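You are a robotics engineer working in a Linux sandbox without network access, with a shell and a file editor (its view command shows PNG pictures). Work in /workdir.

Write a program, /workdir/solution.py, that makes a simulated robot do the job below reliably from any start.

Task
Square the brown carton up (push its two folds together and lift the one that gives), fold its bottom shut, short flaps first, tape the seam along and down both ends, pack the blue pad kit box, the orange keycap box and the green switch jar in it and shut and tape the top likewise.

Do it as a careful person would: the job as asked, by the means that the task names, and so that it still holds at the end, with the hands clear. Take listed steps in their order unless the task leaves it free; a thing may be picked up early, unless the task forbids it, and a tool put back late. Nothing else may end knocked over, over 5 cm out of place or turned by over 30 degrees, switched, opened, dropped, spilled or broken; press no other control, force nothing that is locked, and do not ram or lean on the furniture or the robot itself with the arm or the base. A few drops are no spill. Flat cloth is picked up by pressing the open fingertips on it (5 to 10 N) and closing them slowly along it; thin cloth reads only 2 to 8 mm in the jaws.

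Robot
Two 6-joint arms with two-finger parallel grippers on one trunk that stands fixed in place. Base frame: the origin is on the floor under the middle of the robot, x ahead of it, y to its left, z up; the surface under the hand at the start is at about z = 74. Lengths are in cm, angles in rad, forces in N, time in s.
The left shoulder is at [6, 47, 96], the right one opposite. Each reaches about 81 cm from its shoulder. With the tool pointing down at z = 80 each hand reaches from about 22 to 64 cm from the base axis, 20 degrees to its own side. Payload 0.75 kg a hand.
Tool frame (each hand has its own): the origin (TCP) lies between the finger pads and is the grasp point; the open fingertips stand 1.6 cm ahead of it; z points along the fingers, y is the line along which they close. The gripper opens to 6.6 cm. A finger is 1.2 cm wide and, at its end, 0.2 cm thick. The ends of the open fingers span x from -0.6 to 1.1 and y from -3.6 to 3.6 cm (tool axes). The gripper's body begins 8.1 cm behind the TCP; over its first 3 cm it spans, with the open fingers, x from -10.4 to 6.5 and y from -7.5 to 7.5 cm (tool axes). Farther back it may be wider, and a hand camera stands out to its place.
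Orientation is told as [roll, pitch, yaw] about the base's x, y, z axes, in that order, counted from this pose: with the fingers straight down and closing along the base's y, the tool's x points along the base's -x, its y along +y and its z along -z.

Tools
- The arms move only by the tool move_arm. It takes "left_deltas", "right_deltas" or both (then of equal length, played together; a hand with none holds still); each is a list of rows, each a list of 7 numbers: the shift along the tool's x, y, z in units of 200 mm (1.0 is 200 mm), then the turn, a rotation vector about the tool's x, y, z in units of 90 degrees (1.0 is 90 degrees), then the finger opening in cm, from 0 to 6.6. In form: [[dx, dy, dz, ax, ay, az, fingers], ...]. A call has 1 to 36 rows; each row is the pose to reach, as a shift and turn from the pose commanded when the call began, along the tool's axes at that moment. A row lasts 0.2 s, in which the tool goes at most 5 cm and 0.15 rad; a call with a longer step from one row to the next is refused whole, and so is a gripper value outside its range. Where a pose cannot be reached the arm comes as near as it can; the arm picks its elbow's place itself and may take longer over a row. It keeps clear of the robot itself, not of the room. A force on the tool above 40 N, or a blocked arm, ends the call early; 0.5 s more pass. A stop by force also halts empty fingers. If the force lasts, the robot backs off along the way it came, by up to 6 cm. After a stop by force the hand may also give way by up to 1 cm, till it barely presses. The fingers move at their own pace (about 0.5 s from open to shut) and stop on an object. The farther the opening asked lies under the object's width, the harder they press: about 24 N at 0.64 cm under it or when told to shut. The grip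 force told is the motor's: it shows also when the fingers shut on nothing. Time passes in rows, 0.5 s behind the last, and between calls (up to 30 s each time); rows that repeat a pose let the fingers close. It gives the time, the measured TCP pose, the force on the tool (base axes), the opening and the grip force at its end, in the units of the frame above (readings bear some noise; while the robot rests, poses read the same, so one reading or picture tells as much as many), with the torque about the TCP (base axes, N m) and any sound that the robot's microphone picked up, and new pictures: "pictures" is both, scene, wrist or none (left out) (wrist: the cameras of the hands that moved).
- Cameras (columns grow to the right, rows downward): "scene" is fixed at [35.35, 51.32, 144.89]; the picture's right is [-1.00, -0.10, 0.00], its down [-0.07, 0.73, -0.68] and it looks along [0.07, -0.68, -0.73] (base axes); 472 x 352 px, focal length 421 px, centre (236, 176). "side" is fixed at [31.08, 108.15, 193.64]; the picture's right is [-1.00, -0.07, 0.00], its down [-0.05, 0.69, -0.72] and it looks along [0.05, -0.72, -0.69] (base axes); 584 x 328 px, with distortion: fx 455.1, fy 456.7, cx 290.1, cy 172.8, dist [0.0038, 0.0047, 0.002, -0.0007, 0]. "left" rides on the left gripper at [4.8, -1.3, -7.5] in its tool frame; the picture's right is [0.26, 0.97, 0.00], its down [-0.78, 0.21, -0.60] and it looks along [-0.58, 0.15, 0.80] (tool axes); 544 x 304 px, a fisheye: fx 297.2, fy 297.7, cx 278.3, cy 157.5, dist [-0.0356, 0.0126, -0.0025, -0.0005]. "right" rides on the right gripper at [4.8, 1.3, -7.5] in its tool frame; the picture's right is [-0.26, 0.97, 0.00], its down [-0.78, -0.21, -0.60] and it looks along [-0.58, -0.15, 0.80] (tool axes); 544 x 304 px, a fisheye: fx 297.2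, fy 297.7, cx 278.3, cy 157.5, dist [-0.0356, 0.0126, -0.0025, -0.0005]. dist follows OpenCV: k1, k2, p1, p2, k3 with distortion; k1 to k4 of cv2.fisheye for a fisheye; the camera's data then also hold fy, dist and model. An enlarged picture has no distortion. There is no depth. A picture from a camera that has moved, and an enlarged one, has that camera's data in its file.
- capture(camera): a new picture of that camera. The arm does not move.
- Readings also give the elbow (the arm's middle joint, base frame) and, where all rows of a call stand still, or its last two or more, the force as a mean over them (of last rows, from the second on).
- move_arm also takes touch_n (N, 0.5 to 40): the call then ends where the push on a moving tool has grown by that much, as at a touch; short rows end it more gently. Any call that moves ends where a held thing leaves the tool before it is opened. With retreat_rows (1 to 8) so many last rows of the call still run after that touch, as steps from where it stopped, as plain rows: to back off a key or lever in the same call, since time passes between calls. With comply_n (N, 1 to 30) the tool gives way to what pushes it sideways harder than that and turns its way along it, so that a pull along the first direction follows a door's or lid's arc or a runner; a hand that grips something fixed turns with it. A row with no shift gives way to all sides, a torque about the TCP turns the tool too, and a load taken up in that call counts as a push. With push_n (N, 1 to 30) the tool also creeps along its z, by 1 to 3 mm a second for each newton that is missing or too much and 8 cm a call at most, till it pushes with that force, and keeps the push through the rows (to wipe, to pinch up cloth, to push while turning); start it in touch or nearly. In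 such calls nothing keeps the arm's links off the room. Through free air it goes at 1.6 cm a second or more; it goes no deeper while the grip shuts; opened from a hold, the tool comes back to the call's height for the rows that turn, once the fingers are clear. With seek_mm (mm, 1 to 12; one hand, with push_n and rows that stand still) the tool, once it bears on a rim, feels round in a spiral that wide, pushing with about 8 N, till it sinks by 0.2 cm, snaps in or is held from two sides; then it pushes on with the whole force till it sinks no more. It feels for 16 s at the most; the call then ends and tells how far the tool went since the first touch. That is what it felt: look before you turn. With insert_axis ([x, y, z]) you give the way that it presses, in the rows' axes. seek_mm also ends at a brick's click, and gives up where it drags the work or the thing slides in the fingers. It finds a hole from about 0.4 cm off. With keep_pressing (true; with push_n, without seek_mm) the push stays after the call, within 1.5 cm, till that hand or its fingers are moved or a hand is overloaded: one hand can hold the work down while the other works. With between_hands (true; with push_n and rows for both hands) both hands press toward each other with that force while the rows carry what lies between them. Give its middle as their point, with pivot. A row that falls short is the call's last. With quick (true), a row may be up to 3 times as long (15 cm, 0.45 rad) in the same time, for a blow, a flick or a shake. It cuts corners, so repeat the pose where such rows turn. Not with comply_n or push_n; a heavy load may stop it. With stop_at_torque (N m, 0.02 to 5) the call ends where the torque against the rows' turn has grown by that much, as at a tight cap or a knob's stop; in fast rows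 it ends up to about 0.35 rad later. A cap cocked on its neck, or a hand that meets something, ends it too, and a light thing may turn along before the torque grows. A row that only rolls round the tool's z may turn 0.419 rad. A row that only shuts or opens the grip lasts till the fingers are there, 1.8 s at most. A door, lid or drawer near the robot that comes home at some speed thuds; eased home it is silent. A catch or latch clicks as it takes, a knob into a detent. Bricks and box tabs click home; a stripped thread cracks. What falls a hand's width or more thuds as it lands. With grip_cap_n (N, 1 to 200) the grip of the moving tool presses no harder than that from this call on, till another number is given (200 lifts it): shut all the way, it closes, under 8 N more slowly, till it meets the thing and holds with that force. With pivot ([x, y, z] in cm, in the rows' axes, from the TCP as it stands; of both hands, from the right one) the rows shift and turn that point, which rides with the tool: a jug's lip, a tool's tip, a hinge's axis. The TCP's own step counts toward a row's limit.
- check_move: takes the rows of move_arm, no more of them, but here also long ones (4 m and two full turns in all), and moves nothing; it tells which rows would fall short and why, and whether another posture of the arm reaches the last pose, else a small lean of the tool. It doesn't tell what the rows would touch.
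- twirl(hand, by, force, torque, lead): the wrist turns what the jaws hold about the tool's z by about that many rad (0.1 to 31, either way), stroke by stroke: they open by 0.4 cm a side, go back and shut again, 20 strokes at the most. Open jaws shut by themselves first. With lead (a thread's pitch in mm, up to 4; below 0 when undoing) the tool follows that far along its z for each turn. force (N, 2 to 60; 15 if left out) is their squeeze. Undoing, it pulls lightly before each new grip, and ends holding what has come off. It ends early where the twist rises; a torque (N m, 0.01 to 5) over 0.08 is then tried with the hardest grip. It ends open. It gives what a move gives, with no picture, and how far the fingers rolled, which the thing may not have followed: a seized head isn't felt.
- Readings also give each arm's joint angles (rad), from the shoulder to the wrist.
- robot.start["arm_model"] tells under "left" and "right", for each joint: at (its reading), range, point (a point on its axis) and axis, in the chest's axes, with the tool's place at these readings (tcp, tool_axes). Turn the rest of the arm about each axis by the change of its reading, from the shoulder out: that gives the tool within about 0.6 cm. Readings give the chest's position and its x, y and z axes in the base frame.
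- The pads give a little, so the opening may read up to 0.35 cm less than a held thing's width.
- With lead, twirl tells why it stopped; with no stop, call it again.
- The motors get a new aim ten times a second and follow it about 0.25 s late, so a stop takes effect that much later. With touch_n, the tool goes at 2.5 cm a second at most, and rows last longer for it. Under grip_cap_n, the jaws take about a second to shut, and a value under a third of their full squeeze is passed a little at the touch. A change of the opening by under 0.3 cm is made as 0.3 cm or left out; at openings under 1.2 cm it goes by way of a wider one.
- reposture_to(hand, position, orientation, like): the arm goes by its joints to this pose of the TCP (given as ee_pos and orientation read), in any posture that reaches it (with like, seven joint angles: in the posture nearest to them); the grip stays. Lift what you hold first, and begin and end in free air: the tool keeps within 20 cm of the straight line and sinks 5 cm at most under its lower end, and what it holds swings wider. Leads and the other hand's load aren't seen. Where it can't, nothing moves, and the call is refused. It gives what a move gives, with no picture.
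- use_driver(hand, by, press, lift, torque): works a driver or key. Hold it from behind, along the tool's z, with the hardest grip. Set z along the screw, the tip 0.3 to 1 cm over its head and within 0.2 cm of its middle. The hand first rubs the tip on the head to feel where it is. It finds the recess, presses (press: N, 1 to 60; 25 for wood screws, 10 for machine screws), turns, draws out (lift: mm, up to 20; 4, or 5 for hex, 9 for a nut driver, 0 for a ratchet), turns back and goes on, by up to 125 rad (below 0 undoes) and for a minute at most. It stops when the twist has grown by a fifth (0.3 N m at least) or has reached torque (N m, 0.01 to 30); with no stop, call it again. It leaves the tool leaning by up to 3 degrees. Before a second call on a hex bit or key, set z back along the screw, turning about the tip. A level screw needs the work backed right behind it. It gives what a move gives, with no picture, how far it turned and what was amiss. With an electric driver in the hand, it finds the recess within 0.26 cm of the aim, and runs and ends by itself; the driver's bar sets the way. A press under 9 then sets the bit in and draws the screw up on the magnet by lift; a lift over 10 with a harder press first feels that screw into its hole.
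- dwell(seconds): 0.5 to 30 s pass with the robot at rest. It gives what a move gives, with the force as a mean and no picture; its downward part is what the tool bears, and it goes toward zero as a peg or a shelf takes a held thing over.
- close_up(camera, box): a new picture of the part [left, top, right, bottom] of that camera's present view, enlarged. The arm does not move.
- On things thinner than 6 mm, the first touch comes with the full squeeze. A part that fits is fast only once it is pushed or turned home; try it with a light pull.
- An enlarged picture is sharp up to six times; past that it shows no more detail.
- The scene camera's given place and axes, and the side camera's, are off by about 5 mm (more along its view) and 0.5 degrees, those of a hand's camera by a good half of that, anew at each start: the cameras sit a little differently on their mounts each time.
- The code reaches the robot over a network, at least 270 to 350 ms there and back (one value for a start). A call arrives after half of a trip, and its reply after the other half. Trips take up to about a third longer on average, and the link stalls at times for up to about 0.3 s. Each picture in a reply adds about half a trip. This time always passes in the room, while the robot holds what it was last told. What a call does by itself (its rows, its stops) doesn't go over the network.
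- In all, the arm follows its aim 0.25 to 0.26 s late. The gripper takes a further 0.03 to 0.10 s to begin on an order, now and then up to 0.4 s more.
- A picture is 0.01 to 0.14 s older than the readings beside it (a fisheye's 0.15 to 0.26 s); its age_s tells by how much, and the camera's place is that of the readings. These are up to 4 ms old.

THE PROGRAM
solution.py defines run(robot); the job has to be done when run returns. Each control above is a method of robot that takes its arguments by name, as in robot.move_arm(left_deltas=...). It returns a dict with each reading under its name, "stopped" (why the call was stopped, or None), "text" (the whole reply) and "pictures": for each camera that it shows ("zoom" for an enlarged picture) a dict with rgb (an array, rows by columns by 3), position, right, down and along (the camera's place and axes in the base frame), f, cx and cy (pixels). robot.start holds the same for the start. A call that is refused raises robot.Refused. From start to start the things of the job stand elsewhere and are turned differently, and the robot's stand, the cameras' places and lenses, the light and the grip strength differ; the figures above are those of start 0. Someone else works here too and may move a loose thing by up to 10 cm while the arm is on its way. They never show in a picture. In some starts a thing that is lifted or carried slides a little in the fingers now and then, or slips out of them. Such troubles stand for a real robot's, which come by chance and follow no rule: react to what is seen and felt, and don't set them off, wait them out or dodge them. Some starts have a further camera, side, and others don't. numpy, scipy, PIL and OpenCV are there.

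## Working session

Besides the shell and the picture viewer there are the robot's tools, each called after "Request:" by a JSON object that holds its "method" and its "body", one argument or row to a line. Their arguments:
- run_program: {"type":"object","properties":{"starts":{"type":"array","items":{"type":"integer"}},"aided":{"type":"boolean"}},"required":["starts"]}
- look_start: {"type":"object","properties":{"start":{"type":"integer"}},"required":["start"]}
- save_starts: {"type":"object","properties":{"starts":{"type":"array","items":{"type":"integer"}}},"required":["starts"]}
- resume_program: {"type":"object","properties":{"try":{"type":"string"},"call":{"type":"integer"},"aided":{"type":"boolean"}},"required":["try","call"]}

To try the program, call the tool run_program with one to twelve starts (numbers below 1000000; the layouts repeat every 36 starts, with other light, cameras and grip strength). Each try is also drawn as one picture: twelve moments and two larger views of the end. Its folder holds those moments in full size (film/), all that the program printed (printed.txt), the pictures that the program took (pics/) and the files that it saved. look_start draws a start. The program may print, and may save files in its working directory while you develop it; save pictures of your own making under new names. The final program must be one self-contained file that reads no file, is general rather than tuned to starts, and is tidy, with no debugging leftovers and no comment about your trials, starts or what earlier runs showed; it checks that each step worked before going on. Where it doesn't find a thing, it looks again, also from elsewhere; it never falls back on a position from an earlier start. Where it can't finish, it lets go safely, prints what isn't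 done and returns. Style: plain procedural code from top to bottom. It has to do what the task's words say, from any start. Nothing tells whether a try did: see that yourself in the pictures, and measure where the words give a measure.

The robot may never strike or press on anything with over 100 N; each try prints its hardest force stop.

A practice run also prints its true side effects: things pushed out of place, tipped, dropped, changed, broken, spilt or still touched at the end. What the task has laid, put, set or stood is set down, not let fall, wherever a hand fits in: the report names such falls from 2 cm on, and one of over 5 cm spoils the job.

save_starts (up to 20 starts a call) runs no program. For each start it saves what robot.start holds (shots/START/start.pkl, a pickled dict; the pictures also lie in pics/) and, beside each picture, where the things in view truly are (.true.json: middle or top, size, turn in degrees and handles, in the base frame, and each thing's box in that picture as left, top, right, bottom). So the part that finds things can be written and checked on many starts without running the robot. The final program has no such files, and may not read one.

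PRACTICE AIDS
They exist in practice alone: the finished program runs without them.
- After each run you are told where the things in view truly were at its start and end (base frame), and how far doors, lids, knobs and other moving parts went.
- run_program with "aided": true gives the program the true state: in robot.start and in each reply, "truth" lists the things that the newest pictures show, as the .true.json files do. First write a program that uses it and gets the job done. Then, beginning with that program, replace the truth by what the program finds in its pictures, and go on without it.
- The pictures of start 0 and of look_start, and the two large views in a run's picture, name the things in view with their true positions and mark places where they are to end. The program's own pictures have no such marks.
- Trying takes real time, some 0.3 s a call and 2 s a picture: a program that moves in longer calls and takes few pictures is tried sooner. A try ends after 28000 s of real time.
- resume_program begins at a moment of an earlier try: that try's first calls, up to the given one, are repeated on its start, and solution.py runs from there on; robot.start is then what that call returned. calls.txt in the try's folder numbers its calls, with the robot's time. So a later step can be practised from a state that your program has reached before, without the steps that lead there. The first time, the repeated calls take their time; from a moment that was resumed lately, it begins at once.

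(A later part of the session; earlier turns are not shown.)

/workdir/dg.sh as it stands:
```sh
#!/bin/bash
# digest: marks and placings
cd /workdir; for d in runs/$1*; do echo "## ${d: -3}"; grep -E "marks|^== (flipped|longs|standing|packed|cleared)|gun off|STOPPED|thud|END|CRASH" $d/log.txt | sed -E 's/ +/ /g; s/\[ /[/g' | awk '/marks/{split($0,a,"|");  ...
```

```bash
cd /workdir; cat src/b_vision.py; cat src/devhead.py
```

```text
# ---------------------------------------------------------------- pictures

BLUR = 0.5
FINGER = np.array([(x, y, z) for z, xs, ys in ((1.8, (-0.4, 1.2), (-0.25, 0.5)), (-5.4, (-2.9, 3.4), (0.3, 3.6))) for x in xs for y in ys])


def ramp(x, zero, one):
    return np.clip((x - zero) / (one - zero), 0, 1)


def project(view, points):
    local = (points - view['place']) @ view['axes']
    return view['centre'] + view['f'] * local[..., :2] / np.maximum(local[..., 2:], 0.5)


def on_plane(view, pixels, z):
    rays = np.concatenate([(pixels - view['centre']) / view['f'], np.ones_like(pixels[..., :1])], -1) @ view['axes'].T
    return view['place'] + rays * (z - view['place'][2]) / np.minimum(rays[..., 2:], -0.02)


def sample(image, pixels):
    if not pixels.size:
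        return np.zeros(pixels.shape[:-1] + image.shape[2:])
    flat = np.clip(pixels, -9, 9999).reshape(-1, 2).astype(np.float32)
    rows = np.resize(flat, (len(flat) // 1000 + 1, 1000, 2))
    values = cv2.remap(image, rows, None, cv2.INTER_LINEAR).reshape(-1, *image.shape[2:])
    return values[:len(flat)].reshape(*pixels.shape[:-1], *image.shape[2:])


def cover(view, parts, scale=1.0):
    """The mask of these convex parts in the view."""
    mask = np.zeros(np.round(np.array(view['seen'].shape) * scale).astype(int), np.uint8)
    for part in parts:
        cv2.fillConvexPoly(mask, cv2.convexHull(np.round(16 * (scale * (project(view, part) + 0.5) - 0.5)).astype(np.int32)), 1, shift=4)
    return mask


def grain(view, parts):
    """The size of a pixel on these parts."""
    return np.linalg.norm(np.vstack(parts).mean(0) - view['place']) / view['f']


def blobs(shows):
    mask = cv2.morphologyEx((shows > 0.5).astype(np.uint8), cv2.MORPH_CLOSE, np.ones((5, 5)))
    return cv2.findContours(mask, cv2.RETR_EXTERNAL, cv2.CHAIN_APPROX_SIMPLE)[0]


def solid(shows):
    """A colour's map with the print inside its patches filled in."""
    shows = shows.astype(np.float32)
    for blob in blobs(shows):
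        cv2.fillConvexPoly(shows, cv2.convexHull(blob), 1)
    return shows


def make_view(name, reply):
    """A picture without distortion, its camera, and for each colour a map of where it shows."""
    picture = reply['pictures'][name]
    rgb, f, centre = picture['rgb'].astype(np.float32), picture['f'], vec(picture['cx'], picture['cy']) - 0.5
    seen = np.ones(rgb.shape[:2], np.float32)
    view = dict(name=name, place=vec(*picture['position']), axes=np.column_stack([picture[k] for k in ('right', 'down', 'along')]), f=f)
    if picture.get('model') == 'fisheye':
        lens = np.array([[f, 0, centre[0]], [0, picture['fy'], centre[1]], [0, 0, 1]])
        centre = vec(360, 200)
        maps = cv2.fisheye.initUndistortRectifyMap(lens, vec(*picture['dist']), np.eye(3), np.array([[f, 0, 360], [0, f, 200], [0, 0, 1.0]]), (720, 400), cv2.CV_32FC1)
        rgb, seen = cv2.remap(rgb, *maps, cv2.INTER_CUBIC, borderMode=cv2.BORDER_REPLICATE).clip(0, 255), cv2.remap(seen, *maps, cv2.INTER_NEAREST)
    view.update(centre=centre, seen=seen, pivot=view['place'], tool=view['axes'], error=S['error'][name], doubt=S['doubt'][name])
    if name in HANDS:
        p, r = reading(reply, name)
        view.update(pivot=p, tool=r)
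        seen[cover(view, [p + ((FINGER + (0, reply[name + '_opening'] / 2, 0)) * (1, side, 1)) @ r.T for side in (-1, 1)]) > 0] = 0
    logs = np.log(cv2.GaussianBlur(rgb, (0, 0), 0.8) + 4)
    light, a, b = logs.mean(2), logs[..., 0] - logs[..., 1], logs[..., 1] - logs[..., 2]
    grey = (seen > 0) & (light > 4.7) & (np.hypot(a, b - 0.05) < 0.18) & (rgb.max(2) < 252)
    if grey.sum() > S['white'].get(name, (0,))[0]:
        S['white'][name] = (grey.sum(), np.median(a[grey]), np.median(b[grey]), np.median(light[grey]))
    _, a0, b0, light0 = S['white'].get(name, (0, 0, 0.05, 5.3))
    a, b, light = a - a0, b - b0, light - light0
    dark = cv2.morphologyEx(((light < -1.05) & (abs(cv2.blur(a, (3, 3))) < 0.13)).astype(np.uint8), cv2.MORPH_OPEN, np.ones((3, 3)))
    red, amber = ramp(a - b, 0.2, 0.4) * ramp(a, 0.3, 0.45), ramp(a, 0.26, 0.34) * ramp(b - a, 0.1, 0.2) * ramp(b, 0.45, 0.6)
    view.update(rgb=cv2.GaussianBlur(rgb, (0, 0), 0.6), light=light, a=a, b=b, clear=seen * (1 - dark), red=red, gun=np.maximum(red, amber),
                tape=np.maximum(ramp(light, -0.8, -1.2), ramp(a, 0.36, 0.48)), any=np.ones_like(a),
                brown=ramp(a, 0.09, 0.18) * ramp(b, 0.1, 0.22) * ramp(a, 0.52, 0.42) * (1 - dark),
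                orange=solid(seen * ramp(a, 0.22, 0.32) * ramp(1.2 * a - b, -0.04, 0.03) * ramp(b - 0.45 * a, 0, 0.06)),
                blue=solid(seen * ramp(a, -0.12, -0.26) * ramp(b, 0.02, -0.08)), green=ramp(a, -0.15, -0.3) * ramp(b, 0.1, 0.25))
    return view


def look(*cameras):
    return [make_view(name, S['reply'] | {'pictures': S['robot'].capture(camera=name)['pictures']}) for name in cameras]


def corrected(view, error):
    """The view with its camera turned about the hand, or itself, and shifted."""
    m = view['tool'] @ Rot.from_rotvec(np.radians(error[:3])).as_matrix() @ view['tool'].T
    return view | dict(axes=m @ view['axes'], place=view['pivot'] + m @ (view['place'] - view['pivot']) + error[3:])


# ---------------------------------------------------------------- fitting a model's edges to pictures

def block(origin, *sides):
    return origin + np.array([(i, j, k) for i in (0, 1) for j in (0, 1) for k in (0, 1)]) @ np.array(sides)


def drum(centre, axis, radius):
    ring = axes(axis, vec(0.6, 0.5, 0.62)) @ np.array([way(a) for a in range(0, 360, 18)]).T
    return np.vstack([centre + radius * ring.T + side * axis / 2 for side in (-1, 1)])


def hidden(view, points, parts, owner=-1):
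    """Which points lie behind a part other than their own."""
    rays, behind = points - view['place'], False
    for k, part in enumerate(parts):
        planes = ConvexHull(part).equations
        slope, room = rays @ planes[:, :3].T, -planes[:, :3] @ view['place'] - planes[:, 3]
        reach = room / np.where(abs(slope) < 1e-9, 1e-9, slope)
        enter, leave = np.where(slope < 0, reach, 0).max(-1), np.where(slope >= 0, reach, 9).min(-1)
        behind |= (owner != k) & (enter < leave) & (enter < 1 - 0.1 / np.linalg.norm(rays, axis=-1))
    return behind


def contours(view, parts, spacing=5):
    """Points on the parts' visible contours: as blends of two corners, with their outward normal, and whether they are on the whole's outline."""
    corners, starts = np.vstack(parts), np.cumsum([0] + [len(part) for part in parts])
    pixels, sides = project(view, corners), []
    for k in range(len(parts)):
        hull = starts[k] + cv2.convexHull(pixels[starts[k]:starts[k + 1]].astype(np.float32), returnPoints=False).ravel()
        sides += [(i, j, k) for i, j in zip(hull, np.roll(hull, -1))]
    sides = np.array(sides)
    spans = pixels[sides[:, 1]] - pixels[sides[:, 0]]
    counts = np.minimum(np.linalg.norm(spans, axis=1) / spacing + 0.6, 60).astype(int)
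    side = np.repeat(np.arange(len(sides)), counts)
    t = ((np.arange(len(side)) - (np.cumsum(counts) - counts)[side] + 0.5) / counts[side])[:, None]
    ends, owner, normal = sides[side, :2], sides[side, 2], spans[side, ::-1] * (1, -1) / np.linalg.norm(spans[side], axis=1, keepdims=True)
    spots = corners[ends[:, 0]] * (1 - t) + corners[ends[:, 1]] * t
    points = project(view, spots)
    keep = (sample(view['clear'], points) > 0.9) & ~hidden(view, spots, parts, owner)
    mask = cover(view, parts)
    outer = sample(mask, points + 2.5 * normal) + sample(mask, points + 5 * normal) == 0
    return dict(ends=ends[keep], t=t[keep], owner=owner[keep], normal=normal[keep], outer=outer[keep], pixels=points[keep])


def match_edges(view, points, colours, reach):
    """For each contour point the best edge along its normal: how far off it is and how sure."""
    steps = np.arange(-reach - 3, reach + 4)
    lines = points['pixels'][:, None] + steps[:, None] * points['normal'][:, None]
    rgb, clear, own = sample(view['rgb'], lines), sample(view['clear'], lines), np.zeros(lines.shape[:2])
    for colour in set(colours):
        mine = np.array(colours)[points['owner']] == colour
        own[mine] = sample(view[colour], lines[mine])
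    change = np.linalg.norm(rgb[:, 4:-2] - rgb[:, 2:-4], axis=2)
    sharp = ramp(change / (rgb.mean((1, 2))[:, None] + 30), 0.04, 0.3)
    peak = (change >= np.roll(change, 1, 1)) & (change >= np.roll(change, -1, 1))
    fitting = np.where((points['outer'] & (np.array(colours)[points['owner']] != 'any'))[:, None], ramp(own[:, :-6] - own[:, 6:], 0.1, 0.7), 0.6 * own[:, :-6] * own[:, 6:])
    sure = sharp * peak * fitting * clear[:, :-6] * clear[:, 6:]
    sure[:, [0, -1]] = 0
    n, best = np.arange(len(sure)), np.argmax(sure * np.exp(-0.7 * (steps[3:-3] / reach) ** 2), axis=1).clip(1, 2 * reach - 1)
    before, top, after = (change[n, best + k] for k in (-1, 0, 1))
    return steps[3:-3][best] + BLUR + ((after - before) / (4 * top - 2 * before - 2 * after + 1e-6)).clip(-0.5, 0.5), sure[n, best]


def best_shift(view, parts, colour, reach):
    """The shift in the picture, by up to reach cm, at which the parts best cover a patch of this colour; and how well they do."""
    inside = cover(view, parts, 0.25).astype(np.float32)
    rim = cv2.dilate(inside, np.ones((7, 7))) - inside
    x, y, w, h = cv2.boundingRect((inside + rim).astype(np.uint8))
    if not w:
        return np.zeros(2), 0.0
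    shows = cv2.resize((2 * view[colour] - 1) * view['clear'], inside.shape[::-1], interpolation=cv2.INTER_AREA)
    n = int(reach / grain(view, parts) / 4)
    scores = cv2.matchTemplate(np.pad(shows, n)[y:y + h + 2 * n, x:x + w + 2 * n], (inside - 0.7 * rim)[y:y + h, x:x + w], cv2.TM_CCORR)
    spot = np.unravel_index(scores.argmax(), scores.shape)
    return 4.0 * (vec(*spot[::-1]) - n), scores.max() * (4 * grain(view, parts)) ** 2


def solve(views, model, state, prior, spread, targets):
    """Least squares over the model's values and each camera's error, so that the contour points come onto their targets."""
    free, n = np.flatnonzero(spread > 0), len(state) - 6 * len(views)

    def residuals(x):
        state[free] = x
        corners, out = np.vstack(model(state[:n])), [(x - prior[free]) / spread[free]]
        for k, (view, (points, goal, weight)) in enumerate(zip(views, targets)):
            moved = corners[points['ends'][:, 0]] * (1 - points['t']) + corners[points['ends'][:, 1]] * points['t']
            miss = np.sum((project(corrected(view, state[n + 6 * k:n + 6 * k + 6]), moved) - goal) * points['normal'], 1)
            out.append(miss * weight)
        return np.concatenate(out)

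    state[free] = least_squares(residuals, state[free], x_scale=spread[free], max_nfev=3).x


def fit(views, model, colours, guess, spread, search=0, errors=None, capture=2.0):
    """Moves the model until its contours lie on the pictures' edges. Gives its values, the share of its outline that was found, and the cameras' errors."""
    n = len(guess)
    prior = np.concatenate([guess] + [view['error'] for view in views])
    spread = np.concatenate([spread] + [view['doubt'] for view in views])
    state = prior.copy() if errors is None else np.concatenate([guess, np.ravel(errors)])
    widest = min(capture / min(grain(view, model(guess)) for view in views), 48)
    for reach in [0] * bool(search) + [r for r in (48, 34, 22, 14, 9, 6) if r < 1.2 * widest] + [4, 3]:
        parts, targets, found, total = model(state[:n]), [], 0, 1e-6
        for view, error in zip(views, state[n:].reshape(-1, 6)):
            view = corrected(view, error)
            points = contours(view, parts)
            if reach:
                off, sure = match_edges(view, points, colours, reach)
                goal, weight = points['pixels'] + off[:, None] * points['normal'], np.sqrt(sure / (1 + (2.5 * off / reach) ** 2)) / (0.6 * reach)
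                hits = (sure > 0.2) * (abs(off) < max(1.6, 0.15 / grain(view, parts)))
                found, total = found + np.sum(hits * points['outer']), total + np.sum(points['outer'])
            else:
                shift, score = best_shift(view, parts, colours[0], search)
                goal, weight = points['pixels'] + shift, points['outer'] * (score > 0) / 20
            targets.append((points, goal, weight))
        solve(views, model, state, prior, spread, targets)
    return state[:n], found / total, state[n:].reshape(-1, 6)


# ---------------------------------------------------------------- the carton

def carton_parts(c, u, w, angle, flaps):
    """Walls and flaps of the carton about its middle; the flaps at its +w end, short ones first, have these angles, those at the other end the last one."""
    n = np.cross(w, u)
    slant = WIDTH * (cos(angle) * u + sin(angle) * n)
    a = c - (LENGTH * u + slant) / 2
    sides = [(a + slant, -slant), (a + LENGTH * u, slant), (a + LENGTH * u + slant, -LENGTH * u), (a, LENGTH * u)]
    walls, upper, lower = [], [], []
    for k, (start, side) in enumerate(sides):
        out, half = unit(np.cross(side, w)), WALL / 2 - BOARD * (k < 2)
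        walls.append(block(start - half * w, side, 2 * half * w, BOARD * out))
        start, side = start + 0.3 * unit(side), side - 0.6 * unit(side)
        for parts, end, bend in ((upper, w, flaps[k]), (lower, -w, flaps[4])):
            parts.append(block(start + half * end, side, (FLAP - 0.1 * (k < 2)) * (cos(bend) * end - sin(bend) * out), BOARD * (cos(bend) * out + sin(bend) * end)))
    return walls + upper + lower


def lying(x):
    """The tube on its front wall: that wall's middle, its direction, and the angle at the left fold."""
    u = way(x[2])
    return carton_parts(at(x, TABLE + BOARD) + WIDTH / 2 * (cos(x[3]) * u + sin(x[3]) * UP), u, np.cross(u, UP), x[3], np.zeros(5))


def standing(x):
    """The carton on end: middle, seam direction, shear, angles of the near, far, left and right flap, and of those below."""
    rise = FLAP if x[8] < 45 else BOARD
    return carton_parts(at(x, TABLE + rise + WALL / 2), way(x[2]), UP, x[3], x[4:])
import os, glob, pickle
from PIL import Image
np.set_printoptions(precision=1, suppress=True, linewidth=200)
DEV = {'n': 0, 'log': None, 'cam': {}, 'warn': set()}
def log(*a):
    if DEV['log'] is None: DEV['log'] = open('log.txt', 'w')
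    print(*a, file=DEV['log'], flush=True)
def save(pic, name):
    DEV['n'] += 1
    Image.fromarray(pic['rgb']).save(f"s{DEV['n']:02d}_{str(name).replace(' ','_')}.png")
def zoom(name, p, half=25, cam='side'):
    rb = S['robot']
    if not S.get('side', 1): cam = 'scene'
    if cam not in DEV['cam']: DEV['cam'][cam] = rb.capture(camera=cam)['pictures'][cam]
    c = DEV['cam'][cam]; d = np.asarray(p, float) - c['position']; z = d @ c['along']
    u = np.array([c['cx'] + c['f'] * (d @ c['right']) / z, c['cy'] + c['f'] * (d @ c['down']) / z]); H, W = c['rgb'].shape[:2]
    h = min(half * c['f'] / z, H / 2); w = h * W / H
    u[0] = np.clip(u[0], w, W - w); u[1] = np.clip(u[1], h, H - h)
    save(rb.close_up(camera=cam, box=[int(u[0] - w), int(u[1] - h), int(u[0] + w), int(u[1] + h)])['pictures']['zoom'], name)
def shot(name, cam):
    r = S['robot'].capture(camera=cam); save(r['pictures'][cam], name); return r
def st(name='', hands=HANDS):
    r = S['reply']
    for h in hands:
        p, R = pose(h)
        log(f"  {name} {h[0]} p={p} err={p - S['aim'][h][0]} F={np.round(r[h + '_ft_force'])} o={r[h + '_opening']} g={r[h + '_grasp_force']}")
class Spy:
    def __init__(s, rb): s.rb = rb; s.start = rb.start; s.Refused = rb.Refused; s.n = 0
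    def __getattr__(s, name):
        f = getattr(s.rb, name)
        def g(**k):
            s.n += 1
            r = f(**k)
            for l in (r.get('text') or '').split('\n'):
                if 'out of reach' in l or 'heard' in l or 'left the' in l: log('  TEXT', s.n, l[:160])
            if r.get('stopped'): log('  STOPPED', s.n, r['stopped'][:110])
            return r
        return g
def mark(name):
    os.makedirs('state', exist_ok=True)
    pickle.dump({k: v for k, v in S.items() if k != 'robot'} | {'reply': {a: b for a, b in S['reply'].items() if a != 'pictures'}}, open(f"state/{S['robot'].n}.pkl", 'wb'))
    log(f"== {name} call {S['robot'].n} t={S['reply']['clock']:.0f}")
def start(robot, run=None, call=0):
    rb = Spy(robot)
    if run is None: begin(rb); S['side'] = 'side' in rb.start['pictures']; S['T'] = {}
    else:
        S.update(pickle.load(open(glob.glob(f'/workdir/runs/{run}*/state/{call}.pkl')[0], 'rb'))); S['robot'] = rb; rb.n = call
    S.setdefault('rips', 0)
    S['aided'] = 'truth' in rb.start
    return rb
HULL = np.array([(x, y, z) for x in (-6, -11.3) for y in (-2.2, 2.2) for z in (-9.5, -13.8)] + [(x, y, z) for x in (-2, 2) for y in (-7.5, 7.5) for z in (-8.1, -11.3)]
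    + [(6.3, y, z) for y in (-2, 2) for z in (-7.3, -9.4)] + [(0, 0, 1.6)] + [(x, y, z) for x in (-2.3, 2.3) for y in (-2.3, 2.3) for z in (-15, -22)])
def platform(h, p, r):
    P = p + HULL @ r.T
    return np.maximum(P[:, 0] - 19.9, P[:, 2] - 84).min()
_lead = lead
def lead(h, p, r):
    q, d = joints(h, p, r), stretch(h, p, r)
    bad = [i for i in range(6) if q[i] < LOW[i] + .05 or q[i] > HIGH[i] - .05] + (['far'] if d > 59.3 else [])
    bad += ['body'] if platform(h, p, r) < -1.5 else []
    key = (h, tuple(bad), S['robot'].n)
    if bad and key not in DEV['warn']: DEV['warn'].add(key); log('  LIMIT', S['robot'].n, h, bad, p, np.round(q, 2).tolist(), round(d, 1))
    return _lead(h, p, r)

def resume(robot):
    """Finds the saved state that belongs to this moment; gives the robot and the mark's name."""
    n = os.getcwd().split('start')[-1]
    for d in sorted(glob.glob(f'/workdir/runs/*_start{n}'), reverse=True):
        if d == os.getcwd() or not os.path.exists(d + '/log.txt'): continue
        for l in open(d + '/log.txt'):
            if l.startswith('== ') and abs(float(l.split('t=')[1]) - robot.start['clock']) < 7:
                w = l.split(); rb = start(robot, d.split('/')[-1], int(w[3])); log('resumed', d[-12:], l.strip()); return rb, w[1]
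```

```bash
cd /workdir; cat src/b_find.py
```

```text
# ---------------------------------------------------------------- finding things

BROWN = ['brown'] * 12


def calibrated(view):
    return corrected(view, view['error'])


def edginess(view, parts, colours):
    """How much of the parts' contours lies on edges of the picture."""
    off, sure = match_edges(view, contours(view, parts), colours, 4)
    return 10 * grain(view, parts) * np.sum(sure * np.exp(-(off / 2.5) ** 2) - 0.12)


def agreement(views, parts, colours):
    """How well the parts explain the pictures: by the area of their colour that they cover and by their edges."""
    return sum(np.sum(((2 * v[colours[0]] - 1) * v['clear'])[cover(v, parts) > 0]) * grain(v, parts) ** 2 + edginess(v, parts, colours) for v in views)


def best_fit(views, model, colours, fits):
    return max(fits, key=lambda found: agreement(list(map(corrected, views, found[2])), model(found[0]), colours))


def best_place(views, parts, colour, reach):
    """How well the parts cover patches of this colour in all views, at their best shift over the table by up to reach cm; and that shift."""
    z, n, scores = np.vstack(parts)[:, 2].mean(), int(2 * reach), 0
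    for view in views:
        shadows = [2 * on_plane(view, project(view, part), z)[:, :2].clip(-99, 149) for part in parts]
        low = np.floor(np.vstack(shadows).min(0)) - 4
        size = (np.vstack(shadows).max(0) - low + 5).astype(int)
        inside = np.zeros(size[::-1], np.float32)
        for shadow in shadows:
            cv2.fillConvexPoly(inside, cv2.convexHull(np.round(shadow - low).astype(np.int32)), 1)
        cells = np.stack(np.meshgrid(*((low[k] + np.arange(-n, size[k] + n)) / 2 for k in (0, 1)), z), -1)[:, :, 0]
        shows = sample((2 * view[colour] - 1) * view['clear'], project(view, cells))
        scores += cv2.matchTemplate(shows, 1.7 * inside - 0.7 * cv2.dilate(inside, np.ones((7, 7))), cv2.TM_CCORR)
    return scores.max(), (vec(*np.unravel_index(scores.argmax(), scores.shape)[::-1]) - n) / 2


def locate(views, model, colours, guesses, spread, search, tries=1):
    """Fits the model from the most promising guesses; gives the best fit."""
    placed = [(*best_place(list(map(calibrated, views)), model(x), colours[0], search), x) for x in guesses]
    starts = [np.r_[x[:2] + shift, x[2:]] for _, shift, x in sorted(placed, key=lambda p: -p[0])[:tries]]
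    return best_fit(views, model, colours, [fit(views, model, colours, x, spread, min(search, 5)) for x in starts])


def learn(views, errors):
    """Keeps what a good fit has shown of the errors of the hands' cameras."""
    for view, error in zip(views, errors):
        name = view['name']
        if name in HANDS:
            known = S['doubt'][name][0] < 2
            S['error'][name] = (S['error'][name] + (0.3 if known else 1) * (error - S['error'][name])) * vec(1, 1, 1, 0, 0, 0)
            S['doubt'][name] = vec(1.3, 1.3, 1.3, 0.4, 0.4, 0.4)


def see_tube(views, c, yaws, search):
    fits = [locate(views, lying, BROWN, [np.r_[c[:2], yaw, angle] for yaw in yaws], vec(8, 8, 12, 25), search) for angle in (2, 15, 30, 45, 65, 90, 110)]
    return best_fit(views, lying, BROWN, fits)


def flap_angle(views, x, k):
    """The angle at which flap k best explains the pictures: by its free edge, by its outline, and by being bright where it faces up."""
    angles = np.arange(-60, 140 if k < 6 else 96, 3.0)
    others = [part for i, part in enumerate(standing(x)) if i != k and not (k > 5 and i in (4, 5) and x[i] > 60)]
    flaps = np.array([standing(np.r_[x[:k], angle, x[k + 1:]])[k] for angle in angles])[:, :, None, None]
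    hinge, side, length, thick = flaps[:, 0], *(flaps[:, i] - flaps[:, 0] for i in (4, 2, 1))
    grid = hinge + thick / 2 + np.linspace(0.06, 0.94, 12)[:, None, None] * side + vec(0.15, 0.35, 0.55, 0.75, 0.9, 1)[:, None] * length
    score = np.zeros(len(angles))
    for view in views:
        pixels, rays = project(view, grid), grid - view['place']
        seen = (sample(view['clear'], pixels) > 0.9) & ~hidden(view, grid, others)
        facing = np.sum(thick * rays, -1) / np.linalg.norm(rays, axis=-1) / BOARD
        brown, lit = sample(view['brown'], pixels), ramp(sample(view['light'], pixels), -0.75, -0.45)
        shade = abs(lit - ramp(-np.sign(facing) * thick[..., 2] / BOARD, 0.1, 0.45))
        face = np.where(sample(cover(view, others), pixels), 0.4 * (brown - 1), 2 * brown - 1) - 0.6 * shade * brown
        across = (pixels[:, -1, -1] - pixels[:, 0, -1])[:, None, None, ::-1] * (1, -1)
        line = np.log(sample(view['rgb'], pixels[:, :, -1:] + across / np.linalg.norm(across, axis=-1, keepdims=True) * np.arange(-3, 4)[:, None]) + 8)
        step = np.linalg.norm(line[:, :, 2:] - line[:, :, :-2], axis=-1) * vec(0.6, 0.9, 1, 0.9, 0.6)
        score += np.sum((face * seen * abs(facing))[..., :-1], (1, 2)) * 0.4 + np.sum((ramp(step.max(-1), 0.04, 0.3) - 0.35) * seen[..., -1], 1)
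    return angles[score.argmax()]


def see_standing(views, c, f, flaps, below, search):
    """The standing carton with the angles of its upper flaps; the short ones only while the long ones leave them in sight."""
    guesses = [np.r_[c[:2], heading(f) + yaw, 90 + shear, flaps, below] for yaw in range(-21, 22, 7) for shear in (0, -9)]
    loose = min(flaps) < 90
    x, share, errors = locate(views, standing, BROWN, guesses, np.r_[5, 5, 10, 5, [4 * loose] * 4, 0], search)
    for _ in range(3 * loose):
        before = x.copy()
        for k in (6, 7, 4, 5):
            if k > 5 or max(x[6:8]) < 25:
                x[k] = flap_angle(list(map(corrected, views, errors)), x, k)
        changed = abs(x - before).max() > 8
        x, share, errors = fit(views, standing, BROWN, x, vec(5, 5, 10, 5, 2, 2, 2, 2, 0), 0, errors, 2 * (changed or share < 0.6))
        if not changed:
            break
    return x, share, errors


def shows_inside(views, c, f, name):
    """Whether a thing's colour shows in the open carton, more vividly than shaded card does."""
    l = np.cross(UP, f)
    floor, mouth = (block(at(c, TABLE + z) - LENGTH / 2 * f - WIDTH / 2 * l, LENGTH * f, WIDTH * l, height * UP) for z, height in ((1, 6), (WALL, 0.5)))
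    areas = [np.sum((v[name.split()[0]] > 0.6) * (abs(cv2.blur(v['a'], (3, 3)) - 0.08) > 0.34) * cover(v, [floor]) * cover(v, [mouth]) * v['clear'])
             * grain(v, [floor]) ** 2 for v in views]
    log('     inside', name[:4], np.array(areas))  #dev
    return max(areas) > 3


def tape_marks(views, x):
    """How clearly tape shows, in the best view, at stations down the far end, along the seam and down the near end."""
    parts, f, l = standing(x), way(x[2]), way(x[2] + 90)
    top, end, wall = at(x, np.vstack(parts)[:, 2].max()), (LENGTH / 2 + BOARD + 0.1) * f, way(x[2] + x[3])
    down = np.arange(1.3, 4.4, 1)[:, None] * UP
    across = vec(-4.6, -4, -3.4, -1.6, -1.2, -0.8, 0.8, 1.2, 1.6, 3.4, 4, 4.6)[:, None]
    marks = []
    for stations, side in ((top + end - down, wall), (top + np.linspace(10.2, -10.2, 25)[:, None] * f, l), (top - end - down, wall)):
        grid, best = stations[:, None] + across * side, np.zeros(len(stations))
        for view in views:
            pixels = project(view, grid)
            seen = np.all((sample(view['seen'], pixels) > 0.9) & ~hidden(view, grid, parts), 1)
            tints = sample(cv2.blur(np.dstack([view[k] for k in ('light', 'a', 'b')]), (5, 5)), pixels).reshape(-1, 4, 3, 3).mean(2)
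            for level in np.moveaxis(tints @ vec((1, 2, 0), (0, 1, 1)).T, -1, 0):
                best = np.maximum(best, seen * np.minimum(level[:, 1] - level[:, 0], level[:, 2] - level[:, 3]))
        marks.append(best)
    return marks


def patches(view, colour, z, smallest, largest):
    """The places, at this height, of the patches of a colour whose area lies between these bounds."""
    view = calibrated(view)
    outlines = [on_plane(view, blob[:, 0].astype(float), z)[:, :2].astype(np.float32) for blob in blobs(view[colour] * view['seen'])]
    spots = [vec(*cv2.minAreaRect(c)[0]) for c in outlines if smallest < cv2.contourArea(c) < largest]
    return [p for p in spots if 15 < p[0] < 75 and abs(p[1]) < 75]


def filled(views, parts, colour):
    """How much of the parts is in sight, in square cm, and the share of it that has their colour."""
    weights = [cover(v, parts) * v['clear'] * grain(v, parts) ** 2 for v in views]
    area = sum(w.sum() for w in weights)
    return area, sum((w * v[colour]).sum() for w, v in zip(weights, views)) / (area + 1e-6)


def item_model(size):
    length, width, height = size
    if length == width:
        return lambda x: [drum(at(x, TABLE + height - LID / 2), LID * UP, width / 2)]
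    return lambda x: [block(at(x, TABLE) - (length * way(x[2]) + width * way(x[2] + 90)) / 2, length * way(x[2]), width * way(x[2] + 90), height * UP)]


def see_item(view, name, spots, yaws, sizes, search):
    """The best fit of a thing near one of these spots: its place, direction and size as it lies; None if there is no good one."""
    colour, fits = name.split()[0], []
    for size in sizes:
        model, boxy = item_model(size), size[0] > size[1]
        for p in spots:
            guesses = [np.r_[p[:2], yaw] for yaw in (yaws if boxy else [0])]
            x, share, errors = locate([view], model, [colour], guesses, vec(20, 20, 20 * boxy), search)
            seen = [corrected(view, errors[0])]
            area, full = filled(seen, model(x), colour)
            log('     item', name[:4], size, x, round(share, 2), round(area), round(full, 2), round(agreement(seen, model(x), [colour]))) if DEV.get('v') else None  #dev
            if share > 0.5 and full > 0.55 and area > 0.3 * size[0] * size[1]:
                fits.append((share * area * full, at(x, TABLE), way(x[2]), size))
    return max(fits, key=lambda f: f[0])[1:] if fits else None


def spot_item(view, name):
    length, width, height = ITEMS[name]
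    spots = [p for p in patches(view, name.split()[0], TABLE + height * 0.8, 0.3 * length * width, 3 * length * width) if p[1] > -25]
    sizes = [(length, width, height)] + [(length, height, width)] * (length > width)
    return see_item(view, name, spots, range(0, 180, 15), sizes, 2)


def lying_gun(x):
    """The tape gun's handle and the upper face of its roll."""
    r = turn(UP, x[2])
    face = at(x, TABLE + 5.2) + r @ GUN_ROLL
    return [block(at(x, TABLE + 1.2) + r @ vec(-15.3, -2.75, 0), *(r * vec(12.7, 2.05, 3.3)).T), drum(face, 0.1 * UP, 5.45), drum(face + 0.1 * UP, 0.1 * UP, 3.9)]


def see_gun(view, guesses, search, close=False):
    """The lying gun's place and direction; from close by, by its handle alone."""
    def model(x):
        return lying_gun(x)[:1 if close else 3]

    x, share, errors = locate([view], model, ['red'] if close else ['gun'] * 3, guesses, vec(20, 20, 20), search, 2)
    area, full = filled([corrected(view, errors[0])], lying_gun(x)[:1], 'red')
    log('     gun', x, round(share, 2), round(area), round(full, 2)) if DEV.get('v') else None  #dev
    return (at(x, TABLE), way(x[2])) if share > 0.4 and full > 0.7 and area > 12 else None


def spot_gun(view):
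    spots = patches(view, 'red', TABLE + 5, 15, 120)
    guesses = [np.r_[p, yaw] for p in spots for yaw in range(-180, 180, 10)]
    return see_gun(view, guesses, 9) if guesses else None


def bare_table(views):
    """A map, two cells to the cm, of where some view shows nothing but the table's top for a cm around."""
    cells = np.stack(np.meshgrid(np.arange(200) / 2, np.arange(300) / 2 - 75, TABLE, indexing='ij'), -1)[:, :, 0]
    bare = np.zeros((200, 300), np.uint8)
    for view in map(calibrated, views):
        rough = cv2.morphologyEx(view['light'], cv2.MORPH_GRADIENT, np.ones((3, 3)))
        plain = view['seen'] * (np.hypot(view['a'], view['b']) < 0.11) * (view['light'] > -0.65) * (rough < 0.12)
        bare |= cv2.erode((sample(cv2.erode(plain.astype(np.float32), np.ones((2, 2))), project(view, cells)) > 0.9).astype(np.uint8), np.ones((3, 3)))
    return cv2.morphologyEx(bare, cv2.MORPH_OPEN, np.ones((3, 3)))


def table_edge(bare):
    return np.median(np.argmax(np.r_[bare[24:80, 70:220], np.ones((1, 150))], 0)) / 2 + 11


def held_gun(roller, r):
    """The roller, the run of tape up to the roll, the roll and the side plate."""
    def slab(corners, z0, z1):
        return roller + np.array([vec(x, y, z) - GUN_ROLLER for x, y in corners for z in (z0, z1)]) @ r.T

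    return [drum(roller, 4.9 * r[:, 2], 1.1), slab([(13.9, -6.1), (14, -6), (2.9, -4.5), (2.8, -4.4)], -2.4, 2.4),
            drum(roller + r @ (GUN_ROLL - GUN_ROLLER), 4.8 * r[:, 2], 5.45),
            slab([(-3.8, -3.1), (-3.8, 2.5), (6.7, 2.5), (14.4, -4.7), (14, -5.6)], -2.85, -2.55),
            drum(roller + r @ (GUN_ROLL - GUN_ROLLER), 4.95 * r[:, 2], 3.9), slab([(x, y) for x in (-15.3, -2.6) for y in (-2.75, -0.7)], -1.65, 1.65)]


def onto_seam(view, c, f, top):
    """The view from just above the shut carton, corrected by the carton's edges and by its seam, bare or taped."""
    l, middle = np.cross(UP, f), at(c, top)
    box = [block(middle - LENGTH / 2 * f - 7.85 * l, LENGTH * f, 15.7 * l, -WALL * UP)]
    view = corrected(view, fit([view | dict(doubt=vec(2.5, 2.5, 2.5, 0.3, 0.3, 0.2))], lambda x: box, BROWN, np.zeros(1), np.zeros(1))[2][0])
    near, far, a = np.meshgrid(np.arange(-2.5, 2.5, 0.05), np.arange(-2.5, 2.5, 0.1), np.arange(-10, 10, 0.4))
    line = middle + a[..., None] * f + (near + (far - near) * (a + 10) / 20)[..., None] * l
    groove = ramp(cv2.morphologyEx(view['light'], cv2.MORPH_BLACKHAT, np.ones((13, 13))), 0.04, 0.6) * view['seen']
    score = sample(groove, project(view, line))
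    for side in (-l, l):
        inner, outer = (project(view, line + k * side) for k in (2.25, 2.55))
        score += 0.5 * ramp(sample(view['b'], inner) - sample(view['b'], outer), 0.04, 0.3) * sample(view['clear'], inner) * sample(view['clear'], outer)
    best = np.unravel_index(score.sum(2).argmax(), score.shape[:2])
    m = turn(UP, -np.degrees((far[best][0] - near[best][0]) / 20))
    return view | dict(place=middle + m @ (view['place'] - middle - (near[best][0] + far[best][0]) / 2 * l), axes=m @ view['axes'],
                       error=np.zeros(6), doubt=np.zeros(6), clear=view['seen'])


def swung(roller, r, f, x):
    """The held gun's roller and axes after a shift and after turns about the grip, sideways and along the seam."""
    l, grip = np.cross(UP, f), roller + r @ (GUN_GRIP - GUN_ROLLER)
    m = turn(f, x[3]) @ turn(l, x[4])
    return grip + m @ (roller - grip) + x[0] * f + x[1] * l + x[2] * UP, m @ r


def onto_side(view, carton):
    """The view of the carton's left side, corrected by the carton's edges; and the share of them that was found."""
    view = view | dict(doubt=vec(4, 4, 4, 0.8, 0.8, 0.8), clear=view['seen'])
    edges, wall, flap = ['any'] * 12, carton[2], carton[6]
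    hinge = flap[1] + np.linspace(0.1, 0.9, 20)[:, None] * (flap[5] - flap[1])

    def merit(found):
        v = corrected(view, found[2][0])
        above, below = (project(v, hinge + 0.9 * unit(side)) for side in (flap[3] - flap[1], wall[1] - wall[3]))
        shade = ramp(sample(v['light'], above) - sample(v['light'], below), 0, 0.3) * sample(v['brown'], above) * sample(v['seen'], below)
        return (1 + found[1]) * edginess(v, carton, edges) + 60 * shade.mean()

    turns = [vec(x, y, 0, 0, 0, 0) for x in (-4, 0, 4) for y in range(-8, 9, 2)]
    _, share, errors = max((fit([view], lambda x: carton, edges, np.zeros(1), np.zeros(1), 0, view['error'] + t, 1.6) for t in turns), key=merit)
    return corrected(view, errors[0]) | dict(error=np.zeros(6), doubt=np.zeros(6)), share


def see_from_side(view, roller, r, f):
    """Where the held gun is, by a view of its side."""
    def model(x):
        return held_gun(*swung(roller, r, f, x))

    colours, fits = ['any'] * 4 + ['red'] * 2, []
    for swing in (-6, 0, 6):
        guesses = [vec(a, 0, h, swing, lean) for a in (-1.2, -0.6, 0, 0.6, 1.2) for h in np.arange(-2.4, 2, 0.6) for lean in (-4, -2, 0, 2, 4)]
        guess = max(guesses, key=lambda x: edginess(view, model(x), colours))
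        fits.append(fit([view], model, colours, guess, vec(0.7, 0.7, 0.7, 3, 2), 0, None, 0.8))
    x, share, _ = max(fits, key=lambda found: edginess(view, model(found[0]), colours))
    return swung(roller, r, f, x), share


def see_from_front(view, roller, r, f, swings):
    """Where the held gun is, by a view along the seam; it may have swung sideways in the fingers by these angles."""
    def model(x):
        return held_gun(*swung(roller, r, f, x))[:4]

    colours = ['tape'] * 4
    x = max((vec(0, 0, h, swing, 0) for swing in swings for h in (-0.5, 0, 0.5)), key=lambda x: agreement([view], model(x), colours))
    x, share, _ = fit([view], model, colours, x, vec(0.4, 1, 0.6, 3, 1.5), 0, None, 0.9)
    return swung(roller, r, f, x), share
```

```bash
cd /workdir; cat dm.py; ./dg.sh 082 | sed -n '/## 166/,$p'; ls runs/082_start167/data | grep -E "untaped"; ls runs/082_start168/data | grep -E "untaped"; cat vt.py | head -60
```

```text
# dm.py cols scale cams pattern... : montage of dump pictures -> v/m.png
import sys,glob,pickle,cv2,numpy as np
def montage(tiles,cols,sc,out='/workdir/v/m.png'):
    W=max(t.shape[1] for t,_ in tiles); H=max(t.shape[0] for t,_ in tiles); W,H=int(W*sc),int(H*sc)
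    M=np.zeros((H*((len(tiles)+cols-1)//cols),W*cols,3),np.uint8)
    for i,(t,n) in enumerate(tiles):
        t=cv2.resize(t,None,fx=sc,fy=sc,interpolation=cv2.INTER_AREA if sc<1 else cv2.INTER_LINEAR)[:H,:W]; y,x=i//cols*H,i%cols*W
        M[y:y+t.shape[0],x:x+t.shape[1]]=t; cv2.putText(M,n,(x+3,y+12),0,.42,(0,255,255),1)
    cv2.imwrite(out,M[...,::-1])
if __name__=='__main__':
    T=[]
    for pat in sys.argv[4:]:
        for f in sorted(glob.glob('/workdir/runs/'+pat)):
            d=pickle.load(open(f,'rb'))
            T+=[(d['pics'][c]['rgb'],f.split('/')[3][-3:]+' '+f.split('/')[-1][:-4]+' '+c) for c in sys.argv[3].split(',') if c in d['pics']]
    montage(T,int(sys.argv[1]),float(sys.argv[2]))
## 166
cleared t=154; standing t=500; longs t=670; g[1.2 -0.9] -2; M 0.53 13 24 25 25 | 9@24 | 0 0 0 0
g[0.6 -0.9] -3; M 0.57 16 23 26 26 | 61@15 | 89 90 89 85
flipped t=1334; packed t=1466; packed t=1523; packed t=1584; longs t=1722; g[-0.1 -0.5] -3;  gun off home [0.9 -1 ] -5;  gun off home [-0 -0.9] -3;  gun off home [1 -0.9] -2; M 0.39 13 22 22 20 | 0@8 | 0 0 0 13
g[0.4 -0.7] 2; M 0.46 17 21 22 23 | 57@16 | 64 58 45 15
END []; 
## 167
cleared t=159; standing t=383; longs t=530; g[0.3 0.9] 4; M 0.73 26 28 27 27 | 0@16 | 0 0 0 0
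g[0.5 1.2] 3; M 0.57 27 26 27 27 | 57@18 | 63 53 49 45
flipped t=1269; packed t=1362; packed t=1424; packed t=1484; longs t=1586; g[0.1 0.9] 5; M 0.67 1 10 26 29 | 17@24 | 0 0 0 9
g[-0 0.9] 5; M 0.83 0 15 29 30 | 16@24 | 0 0 0 7
g[0.4 1.4] 3; M 0.85 1 20 28 31 | 18@24 | 0 0 0 5
g[-0.1 1.1] 5; M 0.82 0 19 29 29 | 18@24 | 0 0 0 4
g[0.1 1.4] 3; M 0.82 0 21 30 31 | 16@24 | 0 0 0 10
g[0.3 1.7] 3; M 0.83 0 16 30 31 | 18@24 | 0 0 0 9
g[-0 0.8] 5; M 0.83 0 16 30 31 | 18@24 | 0 0 0 7
END ["the top's far end is not wholly taped", "the top's near end is not wholly taped"]; 
## 168
cleared t=161; standing t=521; longs t=661; g[0.2 -2.2] -10; M 0.64 25 18 26 27 | 19@24 | 0 0 0 0
g[0.6 -2 ] -10; M 0.64 39 19 25 25 | 53@19 | 69 68 63 52
flipped t=1281; packed t=1401; packed t=1462; packed t=1518; longs t=1652; g[0.4 -2.2] -11; M 0.55 1 0 0 0 | 13@24 | 0 0 0 4
g[0.3 -2.5] -11; M 0.53 0 0 0 0 | 14@24 | 0 0 0 9
g[-0.2 -2 ] -12; M 0.52 4 1 1 3 | 14@24 | 0 0 0 11
g[0.4 -2.4] -11; M 0.51 3 0 0 0 | 55@18 | 0 0 0 8
g[0.3 -2.4] -11; M 0.52 11 0 0 0 | 54@18 | 0 0 0 9
g[0 -2.4] -11; M 0.53 9 0 0 0 | 52@19 | 0 0 0 10
g[0.1 -2 ] -12; M 0.54 4 0 0 0 | 49@19 | 0 0 0 12
END ["the top's far end is not wholly taped", "the top's near end is not wholly taped"]; 
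## 169
cleared t=160; standing t=387; longs t=473; g[0.2 -0.7] -2; M 0.62 25 26 28 28 | 0@10 | 0 0 0 0
STOP586(left) END ['the tape gun is not picked up, and the steps after that are not done']; 
107_untaped.pkl
118_untaped.pkl
129_untaped.pkl
140_untaped.pkl
31_untaped.pkl
46_untaped.pkl
73_untaped.pkl
85_untaped.pkl
96_untaped.pkl
110_untaped.pkl
120_untaped.pkl
130_untaped.pkl
140_untaped.pkl
34_untaped.pkl
47_untaped.pkl
79_untaped.pkl
89_untaped.pkl
99_untaped.pkl
# offline vision test helpers
import sys,glob,pickle,time,os
from dm import montage
src=''.join(open(f'/workdir/src/{p}.py').read() for p in ('a_motion','b_vision','b_find','c_job') if os.path.exists(f'/workdir/src/{p}.py'))
exec(compile(src,'lib','exec'))
np.set_printoptions(precision=1,suppress=True,linewidth=200)
DOUBT={'scene':np.full(6,.3),'left':vec(2.5,2.5,2.5,.4,.4,.4),'right':vec(2.5,2.5,2.5,.4,.4,.4)}; DEV={}
_t=open('/workdir/src/b_truth.py').read()
import re
for fn in ('box_truth','shear','flap_truth'): exec(re.search(r'def %s\(.*?\n\n\n'%fn,_t,re.S).group(0))
def runs(pat='06[45]_*'): return sorted(glob.glob('/workdir/runs/'+pat))
def files(run,pat): return sorted(glob.glob(f'{run}/data/*_{pat}.pkl'),key=lambda f:int(f.split('/')[-1].split('_')[0]))
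def reply_of(d):
    r={'pictures':d['pics']}
    for h in HANDS:
        p,R=d['pose'][h]; r[h+'_ee_pos']=p; r[h+'_orientation']=Rot.from_matrix(R@DOWN_AXES).as_euler('xyz'); r[h+'_opening']=d['opening'][h]
    return r
def load(f,cams=None):
    d=pickle.load(open(f,'rb')); r=reply_of(d); S['reply']=r; S['mount']=d['mount']; S.setdefault('T',{}).update(d['truth'])
    d['views']=[make_view(c,r) for c in d['pics'] if not cams or c in cams]; d['tag']=f.split('/')[3][-3:]+' '+f.split('/')[-1][:-4]
    return d
def fresh(run):
    S.clear(); S.update(white={},T={},error={k:np.zeros(6) for k in DOUBT},doubt=dict(DOUBT))
    for f in files(run,'survey?'): load(f)
def draw(view,parts,colours=None,bg=None,crop=True):
    im=(view['rgb'] if bg is None else np.dstack([view[bg]*255]*3)).astype(np.uint8).copy(); im[view['clear']<.5]=(im[view['clear']<.5]*.5+np.array([0,0,70])).astype(np.uint8)
    im=cv2.resize(im,None,fx=2,fy=2); P=contours(view,parts); off,sure=match_edges(view,P,colours or ['brown']*len(parts),3)
    for p,o,s,k in zip(P['pixels'],P['outer'],sure,off): cv2.circle(im,tuple(np.round(p*2+.5).astype(int)),2,((0,255,0) if o else (0,200,255)) if s>.2 and abs(k)<1.6 else ((255,0,0) if o else (255,0,255)),-1)
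    if crop and len(P['pixels']):
        m=((P['pixels'].min(0)+P['pixels'].max(0))).astype(int); h=max(int(np.ptp(P['pixels'],axis=0).max())+30,60)
        im=cv2.resize(cv2.getRectSubPix(im,(2*h,2*h),tuple(m.astype(float))),(400,400),interpolation=cv2.INTER_AREA)
    return im
def true_carton(d):
    T=d['truth']; c,u,n,w=box_truth(T); th=shear(T)
    if abs(w[2])<.5: return lying,np.r_[(c-7.5*cos(th)*u)[:2],heading(u),th]
    f=way(-14+wrap(heading(u)+14,180)); sh=th if np.cross(u,n)[2]>0 else 180-th
    return standing,np.r_[c[:2],heading(f),sh,flap_truth(T,f),0 if w[2]<0 else 90]
def true_gun(d,f):
    g=d['truth'].get('red tape gun'); l=np.cross(UP,f); F=np.column_stack([f,l,UP]); e=F.T@(vec(*g['handles'][0])-vec(*g['centre']))
    le=np.degrees(np.arctan2(-e[0],e[2]))-10.6; side=np.degrees(np.arcsin(e[1]/9.35))
    return vec(*g['centre']),F@turn((1,0,0),-side)@turn((0,1,0),-le)@np.array([[0,1,0],[0,0,-1],[-1,0,0.]]),le,side
def calib(run):
    fresh(run); d=load(files(run,'tube')[0]); m,tr=true_carton(d); x,sh,E=fit(d['views'],m,BROWN,tr,vec(8,8,12,10),4); learn(d['views'],E)
def reload(f,cams=None):
    d=pickle.load(open(f,'rb')); S.update({k:(dict(v) if isinstance(v,dict) else v) for k,v in d['S'].items() if v is not None}); S['gun']=d['gun']; return load(f,cams)
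def nth(run,n): return glob.glob(f'/workdir/runs/{run}/data/{n:02d}_*.pkl')[0]
```

```bash
cd /workdir; python3 dm.py 2 1.3 right '082_start167/data/73_untaped.pkl' '082_start167/data/96_untaped.pkl' '082_start168/data/79_untaped.pkl' '082_start168/data/110_untaped.pkl' '082_start166/data/9*_untaped.pkl' '082_start167/data/31_untaped.pkl'; grep -E "rips|marks" runs/082_start167/log.txt | head -20;  grep -E "rips|marks" runs/082_start168/log.txt | head -20
```

```text
     rips 8.7 0.8 0 1 0
     rips 8 0.8 1 1 1
   marks 0.73 26 28 27 27 | 87 85 84 83 82 82 83 82 78 76 74 71 68 45 11 0 0 0 0 0 4 42 47 9 | 0 0 0 0
     rips 8.7 0.8 0 0 0
     rips 8 0.8 0 2 2
   marks 0.57 27 26 27 27 | 89 88 88 87 87 85 84 83 81 80 78 76 74 72 68 65 61 57 65 75 74 73 71 71 | 63 53 49 45
     rips 8.7 0.8 1 2 1
   marks 0.67 1 10 26 29 | 86 86 85 84 83 82 83 81 79 77 75 73 70 68 64 60 54 48 42 61 83 82 59 17 | 0 0 0 9
   marks 0.83 0 15 29 30 | 88 86 84 84 83 83 83 83 81 79 77 75 73 70 67 64 60 55 49 64 84 83 58 16 | 0 0 0 7
   marks 0.85 1 20 28 31 | 88 87 84 84 84 84 83 81 81 80 77 75 73 70 67 64 60 55 49 65 83 82 59 18 | 0 0 0 5
   marks 0.82 0 19 29 29 | 88 86 84 84 83 82 82 81 80 78 76 75 73 70 67 63 59 54 48 65 84 84 60 18 | 0 0 0 4
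   marks 0.82 0 21 30 31 | 87 88 85 84 84 83 83 82 81 80 78 75 73 71 68 64 60 56 50 66 84 84 58 16 | 0 0 0 10
   marks 0.83 0 16 30 31 | 87 87 85 84 83 83 83 82 81 79 77 75 73 70 67 64 59 55 69 84 84 83 59 18 | 0 0 0 9
   marks 0.83 0 16 30 31 | 89 87 85 85 84 83 82 81 80 79 77 75 73 70 67 64 60 54 48 65 85 84 61 18 | 0 0 0 7
     rips 8.7 0.8 1 1 2
   marks 0.64 25 18 26 27 | 85 84 84 83 82 80 80 79 78 77 75 74 71 69 68 64 59 55 65 77 77 77 57 19 | 0 0 0 0
     rips 8.7 0.8 0 0 1
     rips 8 0.8 1 1 3
   marks 0.64 39 19 25 25 | 86 84 84 84 83 81 80 79 79 77 76 74 72 70 68 64 60 56 53 64 77 75 74 73 | 69 68 63 52
     rips 8.7 0.8 1 2 2
   marks 0.55 1 0 0 0 | 88 83 81 81 81 80 78 78 77 76 75 72 69 67 64 61 58 53 47 62 80 79 52 13 | 0 0 0 4
     rips 8.7 0.8 1 3 2
   marks 0.53 0 0 0 0 | 85 84 83 81 80 80 79 77 76 76 75 73 70 67 65 61 57 53 47 63 80 79 54 14 | 0 0 0 9
     rips 8.7 0.8 1 2 2
   marks 0.52 4 1 1 3 | 87 83 82 82 82 80 80 80 78 76 74 73 72 69 66 62 58 54 48 62 79 79 54 14 | 0 0 0 11
     rips 8.7 0.8 1 3 3
   marks 0.51 3 0 0 0 | 87 84 83 82 81 81 81 80 79 77 75 73 71 69 67 64 60 55 67 80 80 79 78 79 | 0 0 0 8
     rips 8.7 0.8 1 3 2
   marks 0.52 11 0 0 0 | 87 84 83 82 81 80 80 78 77 76 75 73 70 68 65 62 58 54 67 81 80 79 78 78 | 0 0 0 9
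     rips 8.7 0.8 1 2 2
   marks 0.53 9 0 0 0 | 87 85 85 83 83 83 81 79 79 78 77 74 72 71 68 65 61 57 52 65 80 80 79 78 | 0 0 0 10
     rips 8.7 0.8 1 2 2
   marks 0.54 4 0 0 0 | 87 83 82 81 81 81 80 79 77 75 74 72 69 67 66 62 58 53 49 64 80 79 79 78 | 0 0 0 12
```

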